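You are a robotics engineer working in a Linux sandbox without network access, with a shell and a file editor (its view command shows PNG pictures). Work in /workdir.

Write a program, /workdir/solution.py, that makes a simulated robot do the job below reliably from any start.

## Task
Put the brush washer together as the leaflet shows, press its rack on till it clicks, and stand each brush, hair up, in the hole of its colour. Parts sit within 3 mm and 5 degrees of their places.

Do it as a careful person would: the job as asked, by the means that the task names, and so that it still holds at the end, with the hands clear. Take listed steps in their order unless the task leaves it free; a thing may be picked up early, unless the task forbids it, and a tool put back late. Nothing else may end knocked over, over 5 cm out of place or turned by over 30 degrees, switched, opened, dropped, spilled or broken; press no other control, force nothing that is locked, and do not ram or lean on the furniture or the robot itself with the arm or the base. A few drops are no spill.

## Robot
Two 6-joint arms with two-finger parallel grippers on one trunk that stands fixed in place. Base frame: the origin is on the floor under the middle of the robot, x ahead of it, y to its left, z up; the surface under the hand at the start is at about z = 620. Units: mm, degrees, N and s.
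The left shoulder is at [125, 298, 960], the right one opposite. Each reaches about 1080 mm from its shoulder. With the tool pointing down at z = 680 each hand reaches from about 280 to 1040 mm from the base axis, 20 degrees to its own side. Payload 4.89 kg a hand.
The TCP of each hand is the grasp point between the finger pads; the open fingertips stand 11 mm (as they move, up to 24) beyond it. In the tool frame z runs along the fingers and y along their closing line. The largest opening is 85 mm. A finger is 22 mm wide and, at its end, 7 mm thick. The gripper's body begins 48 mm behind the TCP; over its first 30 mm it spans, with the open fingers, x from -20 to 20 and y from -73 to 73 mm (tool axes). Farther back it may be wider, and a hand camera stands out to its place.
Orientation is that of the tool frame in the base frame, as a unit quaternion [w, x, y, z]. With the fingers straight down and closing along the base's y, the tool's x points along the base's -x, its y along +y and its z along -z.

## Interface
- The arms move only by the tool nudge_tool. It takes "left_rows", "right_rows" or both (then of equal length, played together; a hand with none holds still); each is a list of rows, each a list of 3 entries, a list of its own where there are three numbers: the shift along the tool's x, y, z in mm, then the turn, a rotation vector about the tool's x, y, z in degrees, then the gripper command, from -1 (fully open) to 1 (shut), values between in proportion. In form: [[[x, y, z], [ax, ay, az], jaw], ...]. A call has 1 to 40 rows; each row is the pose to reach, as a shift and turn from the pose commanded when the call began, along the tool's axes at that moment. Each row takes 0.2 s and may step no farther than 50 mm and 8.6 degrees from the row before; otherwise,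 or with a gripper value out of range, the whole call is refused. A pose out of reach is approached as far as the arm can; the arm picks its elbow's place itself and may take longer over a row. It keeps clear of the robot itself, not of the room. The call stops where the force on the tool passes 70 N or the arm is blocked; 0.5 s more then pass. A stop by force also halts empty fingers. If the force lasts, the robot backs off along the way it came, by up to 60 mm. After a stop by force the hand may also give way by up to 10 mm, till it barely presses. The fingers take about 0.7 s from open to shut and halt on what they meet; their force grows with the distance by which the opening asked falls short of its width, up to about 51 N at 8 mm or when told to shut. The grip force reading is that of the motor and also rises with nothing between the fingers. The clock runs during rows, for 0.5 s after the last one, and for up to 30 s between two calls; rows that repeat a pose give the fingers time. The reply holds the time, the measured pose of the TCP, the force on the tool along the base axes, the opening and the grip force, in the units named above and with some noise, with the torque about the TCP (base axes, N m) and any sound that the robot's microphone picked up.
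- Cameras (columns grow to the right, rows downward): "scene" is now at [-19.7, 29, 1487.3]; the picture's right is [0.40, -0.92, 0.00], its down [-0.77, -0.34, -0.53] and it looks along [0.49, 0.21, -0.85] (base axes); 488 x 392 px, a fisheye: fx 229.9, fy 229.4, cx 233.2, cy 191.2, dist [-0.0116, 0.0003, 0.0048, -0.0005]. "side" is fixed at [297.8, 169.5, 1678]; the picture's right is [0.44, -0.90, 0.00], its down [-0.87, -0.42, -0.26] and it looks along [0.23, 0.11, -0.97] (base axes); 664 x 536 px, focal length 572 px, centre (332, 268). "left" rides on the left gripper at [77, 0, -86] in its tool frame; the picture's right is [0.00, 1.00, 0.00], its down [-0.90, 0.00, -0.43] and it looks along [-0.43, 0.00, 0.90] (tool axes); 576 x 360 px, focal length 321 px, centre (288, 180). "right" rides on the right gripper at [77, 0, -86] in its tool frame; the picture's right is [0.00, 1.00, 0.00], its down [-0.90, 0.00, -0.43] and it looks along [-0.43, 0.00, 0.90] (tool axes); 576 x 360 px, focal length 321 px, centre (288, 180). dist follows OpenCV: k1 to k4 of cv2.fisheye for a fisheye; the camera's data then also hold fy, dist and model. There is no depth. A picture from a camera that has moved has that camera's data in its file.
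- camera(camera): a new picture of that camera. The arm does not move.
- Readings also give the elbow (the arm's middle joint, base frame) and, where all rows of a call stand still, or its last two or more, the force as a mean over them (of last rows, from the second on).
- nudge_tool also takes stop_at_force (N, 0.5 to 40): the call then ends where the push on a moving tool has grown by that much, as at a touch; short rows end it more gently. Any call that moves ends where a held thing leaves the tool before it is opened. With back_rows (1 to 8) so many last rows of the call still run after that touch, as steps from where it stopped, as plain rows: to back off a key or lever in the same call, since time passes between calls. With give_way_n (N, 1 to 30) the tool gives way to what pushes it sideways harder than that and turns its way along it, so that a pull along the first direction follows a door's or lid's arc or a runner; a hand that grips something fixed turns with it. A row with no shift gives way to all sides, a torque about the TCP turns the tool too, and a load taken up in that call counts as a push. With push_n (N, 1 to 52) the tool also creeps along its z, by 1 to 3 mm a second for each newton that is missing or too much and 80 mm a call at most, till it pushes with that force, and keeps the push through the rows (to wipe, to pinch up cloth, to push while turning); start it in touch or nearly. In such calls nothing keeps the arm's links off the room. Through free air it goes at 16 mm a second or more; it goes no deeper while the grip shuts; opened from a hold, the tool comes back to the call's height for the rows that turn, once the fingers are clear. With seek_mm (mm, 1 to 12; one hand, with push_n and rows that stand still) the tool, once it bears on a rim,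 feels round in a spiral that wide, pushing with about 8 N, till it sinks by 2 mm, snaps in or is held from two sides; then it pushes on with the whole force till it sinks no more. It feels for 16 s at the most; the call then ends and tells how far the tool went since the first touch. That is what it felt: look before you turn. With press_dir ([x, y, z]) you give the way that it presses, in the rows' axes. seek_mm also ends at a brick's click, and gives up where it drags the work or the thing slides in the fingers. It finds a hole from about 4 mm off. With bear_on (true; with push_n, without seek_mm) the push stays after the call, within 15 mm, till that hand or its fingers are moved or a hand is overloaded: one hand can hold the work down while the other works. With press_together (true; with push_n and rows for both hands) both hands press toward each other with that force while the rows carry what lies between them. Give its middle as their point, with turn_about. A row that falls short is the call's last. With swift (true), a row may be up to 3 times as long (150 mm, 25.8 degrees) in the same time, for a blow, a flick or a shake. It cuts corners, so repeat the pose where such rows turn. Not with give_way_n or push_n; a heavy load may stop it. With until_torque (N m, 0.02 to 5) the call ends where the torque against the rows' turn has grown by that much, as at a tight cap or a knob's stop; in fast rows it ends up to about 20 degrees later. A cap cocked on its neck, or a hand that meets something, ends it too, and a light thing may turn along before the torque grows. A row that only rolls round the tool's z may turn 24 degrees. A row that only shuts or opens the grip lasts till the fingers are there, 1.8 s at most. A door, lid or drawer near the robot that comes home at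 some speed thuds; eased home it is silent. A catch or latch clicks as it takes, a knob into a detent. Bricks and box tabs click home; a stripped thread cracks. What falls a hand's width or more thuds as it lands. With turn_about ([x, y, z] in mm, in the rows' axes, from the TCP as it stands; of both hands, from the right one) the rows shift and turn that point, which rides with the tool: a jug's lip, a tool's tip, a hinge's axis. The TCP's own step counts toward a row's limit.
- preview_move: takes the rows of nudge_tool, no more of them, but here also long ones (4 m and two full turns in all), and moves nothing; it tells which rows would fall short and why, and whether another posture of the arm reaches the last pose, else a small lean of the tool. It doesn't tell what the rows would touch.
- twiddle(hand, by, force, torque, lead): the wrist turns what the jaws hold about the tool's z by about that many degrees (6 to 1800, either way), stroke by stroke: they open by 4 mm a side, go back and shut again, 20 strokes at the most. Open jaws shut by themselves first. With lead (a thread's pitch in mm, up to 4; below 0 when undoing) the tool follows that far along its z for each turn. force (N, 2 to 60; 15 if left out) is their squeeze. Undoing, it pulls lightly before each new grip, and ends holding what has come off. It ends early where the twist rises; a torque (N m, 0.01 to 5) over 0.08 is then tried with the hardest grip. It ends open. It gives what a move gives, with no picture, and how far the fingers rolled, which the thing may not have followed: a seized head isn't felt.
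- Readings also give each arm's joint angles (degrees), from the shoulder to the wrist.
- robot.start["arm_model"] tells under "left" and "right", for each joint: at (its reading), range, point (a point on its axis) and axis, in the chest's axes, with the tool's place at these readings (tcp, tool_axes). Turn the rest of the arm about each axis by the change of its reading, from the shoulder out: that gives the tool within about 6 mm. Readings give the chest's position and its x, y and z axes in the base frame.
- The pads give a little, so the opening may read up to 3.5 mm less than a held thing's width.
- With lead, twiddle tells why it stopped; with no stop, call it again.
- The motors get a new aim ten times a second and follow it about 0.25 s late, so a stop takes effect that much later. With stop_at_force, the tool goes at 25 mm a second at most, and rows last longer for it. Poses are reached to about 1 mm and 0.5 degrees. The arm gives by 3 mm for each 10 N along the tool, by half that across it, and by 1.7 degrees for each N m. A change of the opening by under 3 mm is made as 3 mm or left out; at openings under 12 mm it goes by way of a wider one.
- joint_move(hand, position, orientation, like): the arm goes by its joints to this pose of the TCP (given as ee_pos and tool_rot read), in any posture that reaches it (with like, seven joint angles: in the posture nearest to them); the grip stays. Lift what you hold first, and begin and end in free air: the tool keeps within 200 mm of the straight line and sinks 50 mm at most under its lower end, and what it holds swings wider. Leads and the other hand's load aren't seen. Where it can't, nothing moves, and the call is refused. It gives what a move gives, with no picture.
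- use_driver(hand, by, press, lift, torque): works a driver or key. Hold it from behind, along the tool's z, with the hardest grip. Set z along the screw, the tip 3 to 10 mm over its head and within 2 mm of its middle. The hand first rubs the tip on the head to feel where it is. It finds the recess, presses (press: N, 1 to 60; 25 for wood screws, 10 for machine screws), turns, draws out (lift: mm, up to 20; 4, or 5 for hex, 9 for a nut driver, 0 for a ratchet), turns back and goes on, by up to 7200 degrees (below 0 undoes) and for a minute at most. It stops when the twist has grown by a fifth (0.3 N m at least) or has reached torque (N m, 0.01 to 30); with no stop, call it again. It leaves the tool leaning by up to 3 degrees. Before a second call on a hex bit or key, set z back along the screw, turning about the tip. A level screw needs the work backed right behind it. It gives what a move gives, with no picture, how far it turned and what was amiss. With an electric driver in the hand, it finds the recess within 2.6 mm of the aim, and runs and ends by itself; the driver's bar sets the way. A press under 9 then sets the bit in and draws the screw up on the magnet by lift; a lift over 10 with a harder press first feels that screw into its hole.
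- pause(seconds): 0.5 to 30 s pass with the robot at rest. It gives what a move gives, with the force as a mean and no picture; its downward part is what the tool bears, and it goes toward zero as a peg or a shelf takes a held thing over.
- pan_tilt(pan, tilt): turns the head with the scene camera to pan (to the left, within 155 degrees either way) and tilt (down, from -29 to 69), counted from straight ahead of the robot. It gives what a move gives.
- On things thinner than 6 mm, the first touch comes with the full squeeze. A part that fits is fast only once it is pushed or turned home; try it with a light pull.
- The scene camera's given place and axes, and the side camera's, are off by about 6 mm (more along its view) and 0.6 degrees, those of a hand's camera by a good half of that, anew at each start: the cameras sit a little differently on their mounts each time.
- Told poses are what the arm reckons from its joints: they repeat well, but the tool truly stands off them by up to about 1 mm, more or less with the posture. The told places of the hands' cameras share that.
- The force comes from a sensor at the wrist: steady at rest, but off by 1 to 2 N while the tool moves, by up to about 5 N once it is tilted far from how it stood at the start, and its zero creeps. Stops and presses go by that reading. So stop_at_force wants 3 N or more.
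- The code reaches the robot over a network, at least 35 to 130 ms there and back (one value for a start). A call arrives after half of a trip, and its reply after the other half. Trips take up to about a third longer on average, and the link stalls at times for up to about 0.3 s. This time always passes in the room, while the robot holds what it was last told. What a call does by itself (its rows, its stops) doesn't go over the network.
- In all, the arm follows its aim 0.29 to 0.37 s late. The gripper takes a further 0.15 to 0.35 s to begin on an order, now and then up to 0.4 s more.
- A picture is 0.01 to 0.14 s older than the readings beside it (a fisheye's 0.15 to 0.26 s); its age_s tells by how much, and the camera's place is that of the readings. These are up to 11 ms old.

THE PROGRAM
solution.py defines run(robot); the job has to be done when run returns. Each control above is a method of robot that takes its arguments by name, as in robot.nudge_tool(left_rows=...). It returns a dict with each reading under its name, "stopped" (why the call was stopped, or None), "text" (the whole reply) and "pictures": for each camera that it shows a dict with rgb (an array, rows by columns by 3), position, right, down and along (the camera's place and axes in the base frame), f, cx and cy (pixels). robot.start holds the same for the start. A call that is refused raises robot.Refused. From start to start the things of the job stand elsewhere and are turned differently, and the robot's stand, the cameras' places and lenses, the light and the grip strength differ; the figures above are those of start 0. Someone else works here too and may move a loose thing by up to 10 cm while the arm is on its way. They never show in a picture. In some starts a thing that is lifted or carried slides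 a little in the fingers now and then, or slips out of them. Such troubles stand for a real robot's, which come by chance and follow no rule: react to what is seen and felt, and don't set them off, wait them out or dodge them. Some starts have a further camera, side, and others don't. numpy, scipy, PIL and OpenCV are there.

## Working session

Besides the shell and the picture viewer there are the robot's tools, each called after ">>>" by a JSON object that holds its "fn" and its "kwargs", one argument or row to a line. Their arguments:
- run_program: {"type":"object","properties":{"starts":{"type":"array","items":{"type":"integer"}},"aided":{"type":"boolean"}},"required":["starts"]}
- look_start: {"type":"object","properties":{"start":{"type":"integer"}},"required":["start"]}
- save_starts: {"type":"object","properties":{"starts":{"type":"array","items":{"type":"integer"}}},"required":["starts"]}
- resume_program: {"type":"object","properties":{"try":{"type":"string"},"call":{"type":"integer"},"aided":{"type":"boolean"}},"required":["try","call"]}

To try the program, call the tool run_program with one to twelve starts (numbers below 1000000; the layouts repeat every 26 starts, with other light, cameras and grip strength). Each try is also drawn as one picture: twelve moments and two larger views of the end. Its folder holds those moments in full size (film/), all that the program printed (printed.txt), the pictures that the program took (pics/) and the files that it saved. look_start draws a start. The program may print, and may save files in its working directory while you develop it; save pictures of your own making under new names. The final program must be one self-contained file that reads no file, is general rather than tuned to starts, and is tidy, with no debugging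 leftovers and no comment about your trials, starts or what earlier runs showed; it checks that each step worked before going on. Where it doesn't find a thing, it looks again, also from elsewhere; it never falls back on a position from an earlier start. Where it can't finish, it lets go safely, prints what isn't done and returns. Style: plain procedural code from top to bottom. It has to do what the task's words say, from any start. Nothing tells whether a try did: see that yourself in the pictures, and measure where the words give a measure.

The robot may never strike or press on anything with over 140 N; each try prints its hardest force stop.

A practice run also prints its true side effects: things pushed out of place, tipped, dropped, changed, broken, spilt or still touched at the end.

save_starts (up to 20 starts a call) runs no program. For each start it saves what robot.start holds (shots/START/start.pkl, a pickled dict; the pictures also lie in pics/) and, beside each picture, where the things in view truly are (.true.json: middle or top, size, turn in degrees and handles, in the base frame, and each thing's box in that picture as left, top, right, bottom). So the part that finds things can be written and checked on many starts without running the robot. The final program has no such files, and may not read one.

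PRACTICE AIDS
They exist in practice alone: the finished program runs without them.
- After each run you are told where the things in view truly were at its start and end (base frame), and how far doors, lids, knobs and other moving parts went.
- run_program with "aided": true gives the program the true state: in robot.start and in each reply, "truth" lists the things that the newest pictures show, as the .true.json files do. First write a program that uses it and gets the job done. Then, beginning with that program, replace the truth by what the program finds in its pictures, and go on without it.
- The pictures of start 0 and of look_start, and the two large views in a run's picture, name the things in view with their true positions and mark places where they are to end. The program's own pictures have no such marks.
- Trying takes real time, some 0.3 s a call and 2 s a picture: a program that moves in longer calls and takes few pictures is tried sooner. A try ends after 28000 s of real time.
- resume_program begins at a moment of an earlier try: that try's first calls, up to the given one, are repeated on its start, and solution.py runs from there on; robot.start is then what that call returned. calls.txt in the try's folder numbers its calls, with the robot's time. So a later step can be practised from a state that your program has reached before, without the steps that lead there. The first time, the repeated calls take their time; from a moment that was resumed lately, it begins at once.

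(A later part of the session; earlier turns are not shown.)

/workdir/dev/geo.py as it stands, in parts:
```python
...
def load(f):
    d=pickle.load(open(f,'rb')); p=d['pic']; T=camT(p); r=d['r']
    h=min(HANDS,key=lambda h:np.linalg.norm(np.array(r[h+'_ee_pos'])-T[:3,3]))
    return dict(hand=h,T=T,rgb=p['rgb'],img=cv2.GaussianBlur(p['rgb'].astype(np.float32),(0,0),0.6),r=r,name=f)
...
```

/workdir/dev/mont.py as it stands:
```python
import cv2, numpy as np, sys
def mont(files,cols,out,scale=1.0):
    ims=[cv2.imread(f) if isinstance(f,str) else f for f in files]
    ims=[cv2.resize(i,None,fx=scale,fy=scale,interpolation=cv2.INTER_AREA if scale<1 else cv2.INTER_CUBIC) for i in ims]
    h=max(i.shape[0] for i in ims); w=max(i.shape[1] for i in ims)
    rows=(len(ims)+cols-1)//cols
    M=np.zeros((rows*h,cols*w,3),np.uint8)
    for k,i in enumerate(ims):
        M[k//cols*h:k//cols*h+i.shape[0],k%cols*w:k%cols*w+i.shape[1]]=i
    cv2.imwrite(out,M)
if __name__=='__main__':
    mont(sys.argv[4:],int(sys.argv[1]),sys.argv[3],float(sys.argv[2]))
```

View /tmp/a.png

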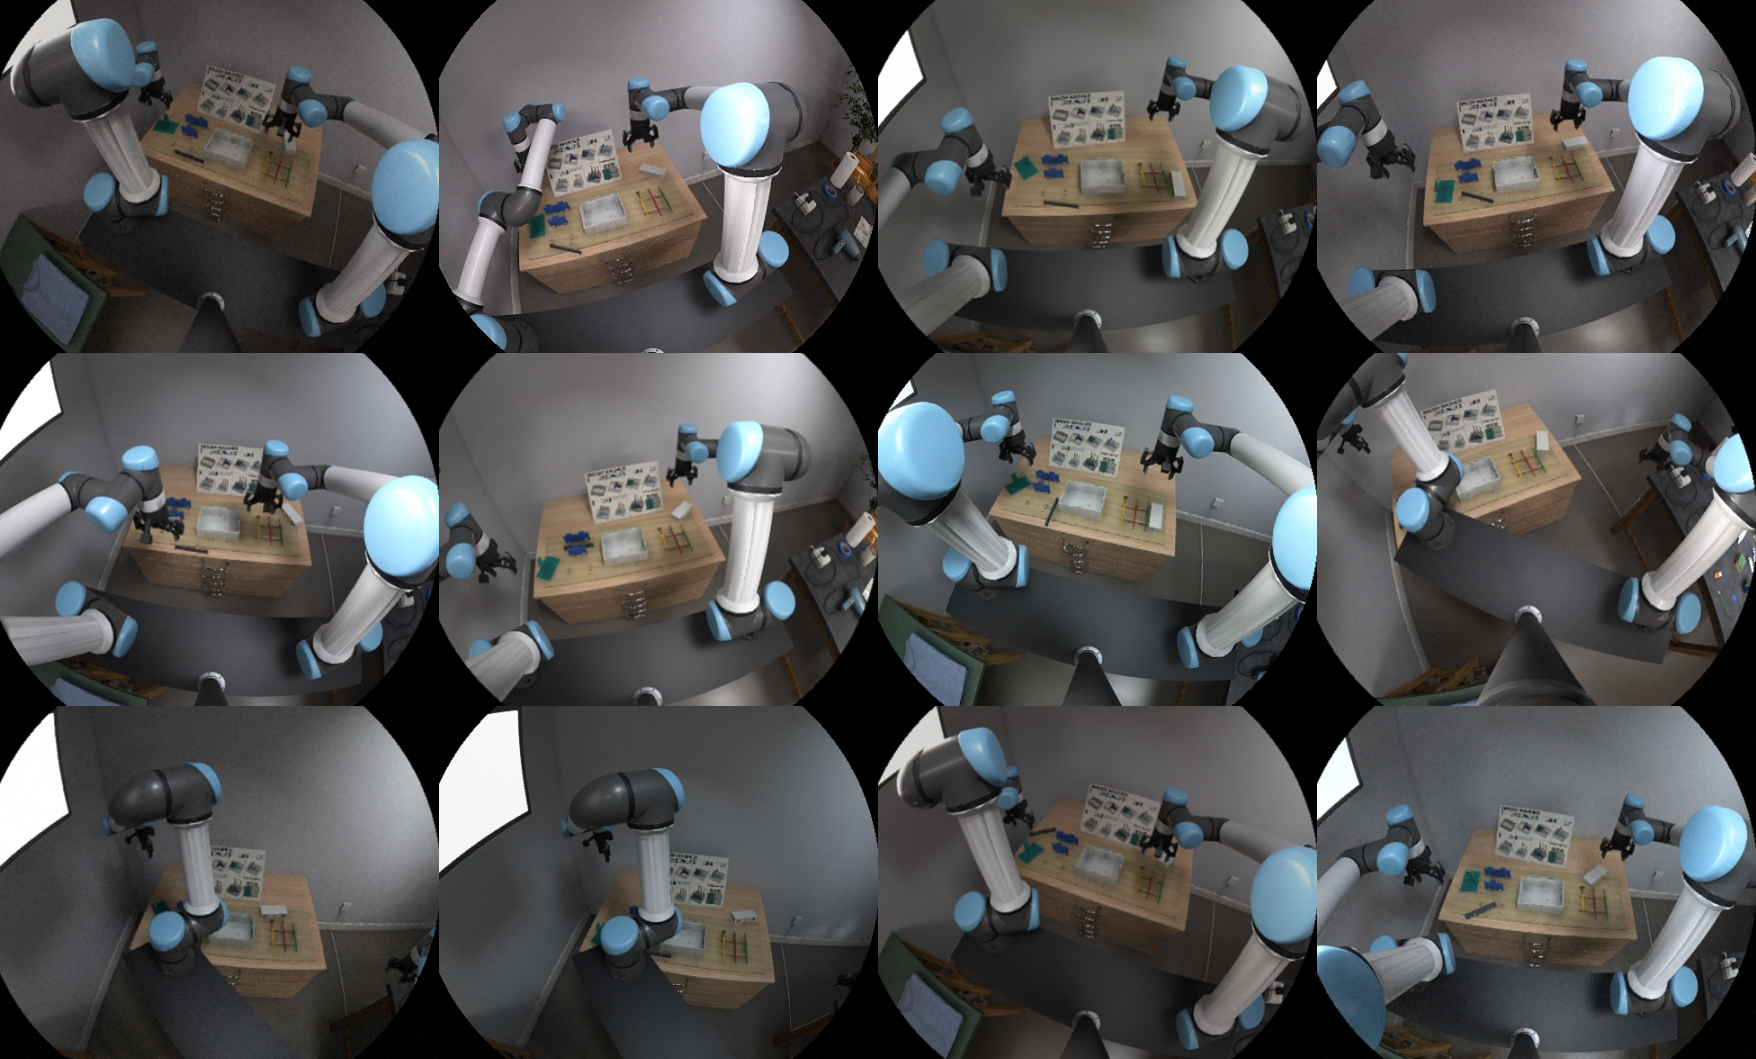

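```bash
cd /workdir && cat dev/geo.py dev/g2.py; cat runs/006_start0/solution.py | tail -50
```

```text
import sys,pickle; sys.path.insert(0,'/workdir/dev')
from geo_base import *
from mont import mont
def camT(p):
    T=np.eye(4); U,_,V=np.linalg.svd(np.c_[p['right'],p['down'],p['along']]); T[:3,:3]=U@V; T[:3,3]=p['position']; return T
def load(f):
    d=pickle.load(open(f,'rb')); p=d['pic']; T=camT(p); r=d['r']
    h=min(HANDS,key=lambda h:np.linalg.norm(np.array(r[h+'_ee_pos'])-T[:3,3]))
    return dict(hand=h,T=T,rgb=p['rgb'],img=cv2.GaussianBlur(p['rgb'].astype(np.float32),(0,0),0.6),r=r,name=f)
F=321.3
def prj(P): return P[...,:2]/P[...,2:]*F+[287.5,179.5]
def hidden(eye,P,boxes):
    d=eye-P; d=d/np.linalg.norm(d,axis=-1,keepdims=True); d[np.abs(d)<1e-9]=1e-9
    t0=(boxes[None,:,0]+.02-P[:,None])/d[:,None]; t1=(boxes[None,:,1]-.02-P[:,None])/d[:,None]
    a=np.minimum(t0,t1).max(-1); b=np.maximum(t0,t1).min(-1)
    return ((b>np.maximum(a,0))).any(1)
def fmask(v):
    m=np.zeros((360,576),np.uint8)
    cv2.fillPoly(m,[np.array([[0,360],[20,360],[130,225],[185,222],[192,290],[160,360]]),np.array([[576,360],[545,360],[450,228],[395,228],[385,290],[420,360]])],1)
    return m
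def pieces(v,C,T,boxes,E,others=()):
    M=inv(C)@T; eye=inv(M)[:3,3]
    ok=np.ones(len(E),bool)
    for s in (.1,.5,.9):
        P=E[:,0]*s+E[:,1]*(1-s); ok&=~hidden(eye,P,boxes)
        for To,bo in others: U=inv(To)@T; ok&=~hidden(apply(U,eye),apply(U,P),bo)
    A=apply(M,E[:,0]);B=apply(M,E[:,1]); ok&=(A[:,2]>20)&(B[:,2]>20)
    a,b=prj(A),prj(B); m=(a+b)/2
    ok&=(m[:,0]>8)&(m[:,0]<568)&(m[:,1]>8)&(m[:,1]<352)&(np.linalg.norm(a-b,axis=1)>4)
    mi=np.clip(m,0,[575,359]).astype(int); ok&=fmask(v)[mi[:,1],mi[:,0]]==0
    return np.flatnonzero(ok),a[ok],b[ok]
def draw(v,a,b,s=2.5):
    im=cv2.resize((255*(v['rgb'][:,:,::-1]/255.)**.7).astype(np.uint8),None,fx=s,fy=s,interpolation=cv2.INTER_CUBIC)
    for p,q in zip(a,b):
        p,q=p*.8+q*.2,p*.2+q*.8
        cv2.line(im,tuple((((p+.5)*s-.5)*16).astype(int)),tuple((((q+.5)*s-.5)*16).astype(int)),(0,0,255),1,cv2.LINE_AA,4)
    return cv2.rotate(im,cv2.ROTATE_180)
def measure(v,a,b,R):
    t=unit(b-a); n=np.c_[-t[:,1],t[:,0]]; k=np.arange(-R-1,R+1.01,.5); s=np.linspace(.15,.85,7)
    P=(a[:,None,None]+(b-a)[:,None,None]*s[None,:,None,None]+n[:,None,None]*k[None,None,:,None]).astype(np.float32)
    I=cv2.remap(v['img'],P[...,0].reshape(len(a),-1),P[...,1].reshape(len(a),-1),cv2.INTER_CUBIC).reshape(len(a),7,len(k),3).mean(1)
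    G=np.linalg.norm(I[:,2:]-I[:,:-2],axis=-1); k=k[1:-1]
    pk=(G[:,1:-1]>=G[:,:-2])&(G[:,1:-1]>=G[:,2:])
    sc=pk*G[:,1:-1]/(G[:,1:-1]+6)*np.exp(-.5*(k[1:-1]/(R*.6))**2)
    i=sc.argmax(1)+1; r=np.arange(len(a)); g0,g1,g2=G[r,i-1],G[r,i],G[r,i+1]
    d=k[i]+.25*(g0-g2)/np.minimum(g0-2*g1+g2,-1e-6)
    return n,d,(sc.max(1)>.1)*g1/(g1+6)
def bundle(objs,views,cal,sched,geom=True,vs=(.4,.04)):
    # objs: name->dict(T,make,par,fix,prior)
    vd=[np.zeros(6) for v in views]
    for R in sched:
        idx={};n=0
        def alloc(k,m):
            nonlocal n; idx[k]=slice(n,n+m); n+=m
        for h in cal: alloc(h,6)
        for i in range(len(views)): alloc(i,6)
        for o,d in objs.items(): alloc(o,6); alloc((o,'p'),len(d['par']))
        H=np.zeros((n,n)); g=np.zeros(n); res=[]
        for o,d in objs.items():
            bx,E=d['make'](**d['par']); d['bx']=bx; d['E']=E
            dE=[]
            for k in d['par']:
                E2=d['make'](**{**d['par'],k:d['par'][k]+1e-3})[1] if k not in d.get('fix',()) and geom else E
                dE.append((E2[:,:2].mean(1)-E[:,:2].mean(1))*1e3 if E2.shape==E.shape else 0*E[:,0])
            d['dE']=np.array(dE)
        for i,v in enumerate(views):
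            C=v['T']@pose(cal[v['hand']][:3],cal[v['hand']][3:])@pose(vd[i][:3],vd[i][3:]); v['C']=C; v['ab']=[]
            for o,d in objs.items():
                j,a,b=pieces(v,C,d['T'],d['bx'],d['E'],[(e['T'],e['bx']) for k,e in objs.items() if k!=o])
                if len(j)<4: continue
                v['ab'].append((a,b))
                nn,dd,w=measure(v,a,b,R); w=w/(1+(dd/(R*.25))**2)/.3**2/4
                M=inv(C)@d['T']; Po=d['E'][j,:2].mean(1); P=apply(M,Po)
                gc=np.c_[nn,-(nn*P[:,:2]).sum(1)/P[:,2]]*F/P[:,2:]; go=gc@M[:3,:3]
                J=np.zeros((len(j),n)); Jc=-np.c_[gc,np.radians(np.cross(P,gc))]
                J[:,idx[v['hand']]]=Jc; J[:,idx[i]]=Jc; J[:,idx[o]]=np.c_[go,np.radians(np.cross(Po,go))]
                J[:,idx[(o,'p')]]=np.einsum('pnk,nk->np',d['dE'][:,j],go)
                H+=J.T@(J*w[:,None]); g+=J.T@(w*dd); res+=list(dd[w>0])
        def prior(k,x,s):
            s=np.repeat(s,3) if len(s)==2 else np.array(s); H[idx[k],idx[k]]+=np.diag(1/s**2); g[idx[k]]-=x/s**2
        for h in cal: prior(h,cal[h],(3.,.35))
        for i in range(len(views)): prior(i,vd[i],vs)
        for o,d in objs.items():
            prior(o,twist(inv(d['T0'])@d['T']),d.get('sig',(1.,1.))); H[idx[(o,'p')],idx[(o,'p')]]+=np.eye(len(d['par']))*1
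        x=np.linalg.solve(H,g)
        for h in cal: cal[h]=cal[h]+x[idx[h]]
        for i in range(len(views)): vd[i]+=x[idx[i]]
        for o,d in objs.items():
            e=x[idx[o]]; d['T']=d['T']@pose(e[:3],e[3:])
            for k,e in zip(d['par'],x[idx[(o,'p')]]): d['par'][k]+=e
    print('res',np.median(np.abs(res)),{h:np.round(c,2) for h,c in cal.items()})
    for o,d in objs.items(): print(o,np.round(twist(d['T']),2),{k:round(float(x),2) for k,x in d['par'].items()})
    return vd
def mk(f):
    def g(**p):
        b=np.array(f(**p)); return b,creases(b)
    return g
@mk
def basin(x0,x1,W,H,wall,fl,rg,rw,rd,rh,ny,nw,nd,sx,sW,sH,sw,sf,s0,ry):
    B=[box(x0,x1,-W,W,0,fl)]; xm=(x0+x1)/2
    for s in(-1,1): B.append(box(x0+wall,x1-wall,s*W,s*(W-wall),fl,H))
    for x,s in((x0,1),(x1,-1)):
        B+=[box(x,x+s*wall,-W,ny-nw,fl,H),box(x,x+s*wall,ny+nw,W,fl,H),box(x,x+s*wall,ny-nw,ny+nw,fl,H-nd)]
        for t in(-1,1): B.append(box(x+s*wall,x+s*(wall+rd),ry+t*rg,ry+t*(rg+rw),fl,rh))
    for t in(-1,1): B.append(box(xm+t*rg,xm+t*(rg+rw),-W+wall,-W+wall+rd,fl,rh))
    B+=[box(x1,sx,-sW,sW,0,sf),box(sx-sw,sx,-sW,sW,sf,sH),box(x1,s0,-sW,sW,sf,sH)]
    for s in(-1,1): B.append(box(s0,sx-sw,s*sW,s*(sW-sw),sf,sH))
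    return B
@mk
def longd(L,t,H,Ht,t0,t1,rg,rw,rd,rh):
    B=[box(-L,L,-t,t,0,H)]
    for s in(-1,1): B+=[box(s*t0,s*t1,-t,t,H,Ht),box(s*rg,s*(rg+rw),-t,-t-rd,0,rh)]
    return B
@mk
def shortd(L,t,H,Ht,t1): return [box(-L,L,-t,t,0,H),box(-t1,t1,-t,t,H,Ht)]
@mk
def scrub(L,W,t,hy,ht,hw,H,p,rw,rl,rh):
    return [box(-L,L,-W,W,0,t),box(-hw,hw,hy-ht,hy+ht,t,H)]+[box(p*k-rw,p*k+rw,-rl,rl,t,rh) for k in np.arange(-4.5,5)]
@mk
def comb(L,t,H,f0,f1,fw,fh,a0,a1,b0,b1,nz):
    B=[box(-L,L,-t,t,0,nz),box(-a0,a0,-t,t,nz,H)]
    for s in(-1,1):
        B+=[box(s*a1,s*b0,-t,t,nz,H),box(s*b1,s*L,-t,t,nz,H)]+[box(s*f0,s*f1,u*t,u*fw,0,fh) for u in(-1,1)]
    return B
def rack(L,W,H,p,ro,ri):
    b=np.array([box(-L,L,-W,W,0,H)])
    return b,np.concatenate([creases(b)]+[circle(np.array([k*p,0,H+.05]),r) for k in(-1,0,1) for r in (ro,ri)])
def show(views,out,cols=2,s=1.7):
    mont([draw(v,np.concatenate([a for a,b in v['ab']]),np.concatenate([b for a,b in v['ab']]),s) for v in views],cols,out)
from geo import *
import glob
R='/workdir/runs/004_start0/'
V=[load(f) for f in sorted(glob.glob('/workdir/runs/006_start0/[LR]*.pkl'))]+[load(f) for f in sorted(glob.glob(R+'*.pkl')) if 'leaf' not in f]
print([(i,v['name'].split('/')[-1][:-4]) for i,v in enumerate(V)][24:])
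def O(T,make,sig,fix=(),**par): return dict(T=T,T0=T,make=make,sig=sig,fix=fix,par=par)
objs={'basin':O(shift(638,200,629),basin,(.3,.1),('W','H','x0'),x0=-104.5,x1=45.4,W=105,H=70,wall=3.4,fl=4.,rg=2.7,rw=3.9,rd=4.9,rh=69.5,ny=45,nw=4.8,nd=8,sx=105,sW=79.7,sH=13.5,sw=4.1,sf=6.3,s0=66,ry=0.05),
'long':O(shift(720,440,632)@turn(z=-90)@turn(x=0),longd,(1.5,2.),('Ht',),L=70.5,t=2,H=65,Ht=81,t0=20,t1=51,rg=2.75,rw=4,rd=5,rh=64),
'short':O(shift(633,440,632)@turn(z=-90),shortd,(1.5,2.),('Ht',),L=49,t=2,H=65,Ht=81,t1=16),
'scrub':O(shift(646,608,629)@turn(z=-81),scrub,(1.,1.),('H',),L=69.5,W=46,t=4,hy=28,ht=3,hw=15,H=82,p=12.5,rw=1.5,rl=42,rh=6.5),
'comb':O(shift(497,377,629)@turn(z=-91),comb,(1.,1.),('H',),L=83,t=4,H=30,f0=76,f1=82,fw=8,fh=8,a0=30,a1=38,b0=50,b1=54,nz=18),
'rack':O(shift(808,-92,646)@turn(z=12)@turn(y=6)@turn(x=91)@shift(z=-31),rack,(2.,3.),L=75,W=17,H=62,p=50,ro=12.5,ri=6.5)}
cal={'right':np.array([0.04,-1.15,2.36,-0.07,0.19,-0.14]),'left':np.zeros(6)}
bundle({'basin':objs['basin']},V,cal,[16,16,12,12,10,10,8,8,6,6],geom=False,vs=(.01,.001))
bundle({'basin':objs['basin']},V,cal,[5,4,4,3,3,2,2,2])
bundle(objs,V,cal,[8,8,6,6,5,5],geom=False)
bundle(objs,V,cal,[6,6,5,5,4,4,3,3,2,2,2])
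pickle.dump(({k:(o['T'],o['par']) for k,o in objs.items()},cal),open('g2.pkl','wb'))
show([V[i] for i in (3,7,8,12,14,16,19,20,21)],'/workdir/pics/m1.png',3,1.15)
def pose(h):
    r=S['r']; w,x,y,z=r[h+'_tool_rot']
    return np.array(r[h+'_ee_pos'],float), Rot.from_quat([x,y,z,w]).as_matrix()
def rows_to(h,p,R,jaw,step=45,ang=8):
    p0,R0=pose(h)
    d=R0.T@(np.array(p,float)-p0); rv=np.degrees(Rot.from_matrix(R0.T@R).as_rotvec())
    n=int(max(1,np.ceil(max(np.linalg.norm(d)/step,np.linalg.norm(rv)/ang))))
    return [[list(d*k/n),list(rv*k/n),jaw] for k in range(1,n+1)]
def go(h,p,R,jaw=-1,step=45,ang=8,**kw):
    rows=rows_to(h,p,R,jaw,step,ang)
    while len(rows)>39:
        note(S['robot'].nudge_tool(**{h+'_rows':rows[:39]},**kw)); rows=rows_to(h,p,R,jaw,step,ang)
    r=note(S['robot'].nudge_tool(**{h+'_rows':rows+rows[-1:]},**kw))
    q,Q=pose(h)
    if np.linalg.norm(q-p)>3 or r['stopped']: print('go',h,np.round(p,1),'err',np.round(q-p,1),r['stopped'],r[h+'_joint angles'])
    return r
def rz(a): return Rot.from_euler('z',a,degrees=True).as_matrix()
def ry(a): return Rot.from_euler('y',a,degrees=True).as_matrix()
def rx(a): return Rot.from_euler('x',a,degrees=True).as_matrix()
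DOWN=np.array([[-1,0,0],[0,1,0],[0,0,-1.]])
CAMP=np.array([77,0,-86.]); CAMA=np.array([-0.4293,0,0.9032])
def view(h,target,dist,yaw,elev,jaw=-1,name=None):
    # camera looks toward heading yaw, elev degrees below level
    R=rz(yaw)@ry(elev-64.58)@DOWN
    c=np.array(target,float)-dist*(R@CAMA)
    go(h,c-R@CAMP,R,jaw)
    return snap(h,name)
def snap(h,name=None):
    r=S['robot'].camera(camera=h)
    pic=r['pictures'][h]
    if name:
        cv2.imwrite(name+'.png',pic['rgb'][:,:,::-1]); pickle.dump({'pic':pic,'r':{k:v for k,v in S['r'].items() if k!='pictures'}},open(name+'.pkl','wb'))
    return pic
def run(robot):
    S['robot']=robot; note(robot.start)
    go('right',[600,-300,950],DOWN)
    k=0
    def v(t,d,y,e):
        nonlocal k
        view('left',t,d,y,e,name=f'L{k:02d}'); k+=1
    v([630,200,660],300,0,85); v([630,200,660],300,-85,85); v([630,200,660],300,-150,80)
    v([722,200,640],190,-150,75); v([722,250,640],190,-90,70); go('left',[650,250,830],DOWN); v([722,200,640],200,0,100); v([722,150,640],200,90,80)
    v([683,230,690],150,20,60); v([610,200,690],170,-80,70); v([610,110,690],150,-90,65); v([535,230,690],160,-150,70)
    go('left',[600,400,850],rz(-90)@DOWN)
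    v([718,440,680],190,-90,60); v([633,440,680],190,-70,60); v([680,440,680],230,-30,45); v([497,377,644],170,-60,50); v([497,377,644],170,30,50)
    v([680,440,680],230,60,50); v([646,608,660],200,45,55); v([646,608,660],200,-45,75)
    go('left',[600,400,900],DOWN)
    go('right',[600,-200,900],DOWN)
    for t,d,y,e in [([808,-92,646],190,100,40),([808,-92,646],190,70,45),([808,-92,646],190,130,45),([605,-71,650],190,90,70),([605,-71,650],200,60,45),([605,-71,650],200,0,60)]:
        view('right',t,d,y,e,name=f'R{k:02d}'); k+=1
```

>>> {"fn": "save_starts", "kwargs": {
  "starts": [1001,1002,1003,1004,1005,1006,1007,1008,1009,1010,1011,1012,1013,1014,1015,1016,1017,1018,1019,1020]
}}

```text
shots/1001: start.pkl, pics/000_scene.true.json, pics/000_right.true.json, pics/000_left.true.json, pics/000_side.true.json
shots/1002: start.pkl, pics/000_scene.true.json, pics/000_right.true.json, pics/000_left.true.json, pics/000_side.true.json
shots/1003: start.pkl, pics/000_scene.true.json, pics/000_right.true.json, pics/000_left.true.json, pics/000_side.true.json
shots/1004: start.pkl, pics/000_scene.true.json, pics/000_right.true.json, pics/000_left.true.json, pics/000_side.true.json
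shots/1005: start.pkl, pics/000_scene.true.json, pics/000_right.true.json, pics/000_left.true.json, pics/000_side.true.json
shots/1006: start.pkl, pics/000_scene.true.json, pics/000_right.true.json, pics/000_left.true.json, pics/000_side.true.json
shots/1007: start.pkl, pics/000_scene.true.json, pics/000_right.true.json, pics/000_left.true.json, pics/000_side.true.json
shots/1008: start.pkl, pics/000_scene.true.json, pics/000_right.true.json, pics/000_left.true.json, pics/000_side.true.json
shots/1009: start.pkl, pics/000_scene.true.json, pics/000_right.true.json, pics/000_left.true.json, pics/000_side.true.json
shots/1010: start.pkl, pics/000_scene.true.json, pics/000_right.true.json, pics/000_left.true.json, pics/000_side.true.json
shots/1011: start.pkl, pics/000_scene.true.json, pics/000_right.true.json, pics/000_left.true.json, pics/000_side.true.json
shots/1012: start.pkl, pics/000_scene.true.json, pics/000_right.true.json, pics/000_left.true.json, pics/000_side.true.json
shots/1013: start.pkl, pics/000_scene.true.json, pics/000_right.true.json, pics/000_left.true.json, pics/000_side.true.json
shots/1014: start.pkl, pics/000_scene.true.json, pics/000_right.true.json, pics/000_left.true.json, pics/000_side.true.json
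shots/1015: start.pkl, pics/000_scene.true.json, pics/000_right.true.json, pics/000_left.true.json, pics/000_side.true.json
shots/1016: start.pkl, pics/000_scene.true.json, pics/000_right.true.json, pics/000_left.true.json, pics/000_side.true.json
shots/1017: start.pkl, pics/000_scene.true.json, pics/000_right.true.json, pics/000_left.true.json, pics/000_side.true.json
shots/1018: start.pkl, pics/000_scene.true.json, pics/000_right.true.json, pics/000_left.true.json, pics/000_side.true.json
shots/1019: start.pkl, pics/000_scene.true.json, pics/000_right.true.json, pics/000_left.true.json, pics/000_side.true.json
shots/1020: start.pkl, pics/000_scene.true.json, pics/000_right.true.json, pics/000_left.true.json, pics/000_side.true.json
```

```bash
cd /workdir && python3 - <<'E'
import pickle,json,glob,numpy as np
def T(s):
    o={}
    for f in glob.glob(f'shots/{s}/pics/*.true.json'):
        for t in json.load(open(f))['things']: o[t['name']]=t
    return o
for s in range(1001,1021):
    d=pickle.load(open(f'shots/{s}/start.pkl','rb')); t=T(s); u=T(s%26)
    P=d['pictures']
    print(s,s%26,[(k[:2],p['f'],p.get('model','-')[:2],p['rgb'].shape[1]) for k,p in P.items()],t['brush basin']['centre'][:2],u['brush basin']['centre'][:2],[t[k]['centre'][:2]==u[k]['centre'][:2] for k in ('brush rack','wiper comb') if k in t and k in u],d['left_joint angles'][0])
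E
```

```text
1001 13 [('sc', 229.9, 'fi', 488), ('ri', 321.3, '-', 576), ('le', 321.3, '-', 576), ('si', 535.1, '-', 664)] [738.0, 100.0] [738.0, 100.0] [True, True] -5.2
1002 14 [('sc', 229.9, 'fi', 488), ('ri', 321.3, '-', 576), ('le', 321.3, '-', 576), ('si', 572.4, '-', 664)] [688.0, 50.0] [688.0, 50.0] [True, True] 0.0
1003 15 [('sc', 229.9, 'fi', 488), ('ri', 321.3, '-', 576), ('le', 321.3, '-', 576), ('si', 736.3, '-', 664)] [638.0, 200.0] [638.0, 200.0] [True, True] -13.6Traceback (most recent call last):
  File "<stdin>", line 10, in <module>
KeyError: 'brush basin'
```

```bash
cd /workdir && python3 - <<'E'
import pickle,json,glob,numpy as np
def T(s):
    o={}
    for f in glob.glob(f'shots/{s}/pics/*.true.json'):
        for t in json.load(open(f))['things']: o[t['name']]=t
    return o
for s in range(1004,1021):
    d=pickle.load(open(f'shots/{s}/start.pkl','rb')); t=T(s); u=T(s%26)
    P=d['pictures']
    print(s,s%26,[(k[:2],p['f'],p.get('model','-')[:2]) for k,p in P.items() if k!='side'],[t[k]['centre'][:2]==u[k]['centre'][:2] for k in ('brush basin','brush rack','wiper comb','scrub plate') if k in t and k in u],d['left_joint angles'][0])
E
```

```text
1004 16 [('sc', 229.9, 'fi'), ('ri', 321.3, '-'), ('le', 321.3, '-')] [True, True, True] -33.4
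1005 17 [('sc', 229.9, 'fi'), ('ri', 321.3, '-'), ('le', 321.3, '-')] [True, True, True] -88.3
1006 18 [('sc', 229.9, 'fi'), ('ri', 321.3, '-'), ('le', 321.3, '-')] [True, True, True, True] -28.3
1007 19 [('sc', 229.9, 'fi'), ('ri', 321.3, '-'), ('le', 321.3, '-')] [True, True, True] -88.3
1008 20 [('sc', 229.9, 'fi'), ('ri', 321.3, '-'), ('le', 321.3, '-')] [True, True, True, True] -146.3
1009 21 [('sc', 229.9, 'fi'), ('ri', 321.3, '-'), ('le', 321.3, '-')] [True, True, True, True] -20.9
1010 22 [('sc', 229.9, 'fi'), ('ri', 321.3, '-'), ('le', 321.3, '-')] [True, True, True, True] -15.2
1011 23 [('sc', 229.9, 'fi'), ('ri', 321.3, '-'), ('le', 321.3, '-')] [True, True, True, True] -0.8
1012 24 [('sc', 229.9, 'fi'), ('ri', 321.3, '-'), ('le', 321.3, '-')] [True, True, True, True] -21.0
1013 25 [('sc', 229.9, 'fi'), ('ri', 321.3, '-'), ('le', 321.3, '-')] [True, True, True, True] -153.4
1014 0 [('sc', 229.9, 'fi'), ('ri', 321.3, '-'), ('le', 321.3, '-')] [True, True, True, True] -24.3
1015 1 [('sc', 229.9, 'fi'), ('ri', 321.3, '-'), ('le', 321.3, '-')] [True, True, True, True] -21.0
1016 2 [('sc', 229.9, 'fi'), ('ri', 321.3, '-'), ('le', 321.3, '-')] [True, True, True, True] -155.3
1017 3 [('sc', 229.9, 'fi'), ('ri', 321.3, '-'), ('le', 321.3, '-')] [True, True, True, True] 0.0
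1018 4 [('sc', 229.9, 'fi'), ('ri', 321.3, '-'), ('le', 321.3, '-')] [True, True, True, True] -21.0
1019 5 [('sc', 229.9, 'fi'), ('ri', 321.3, '-'), ('le', 321.3, '-')] [True, True, True, True] 0.7
1020 6 [('sc', 229.9, 'fi'), ('ri', 321.3, '-'), ('le', 321.3, '-')] [True, True, True, True] -20.9
```

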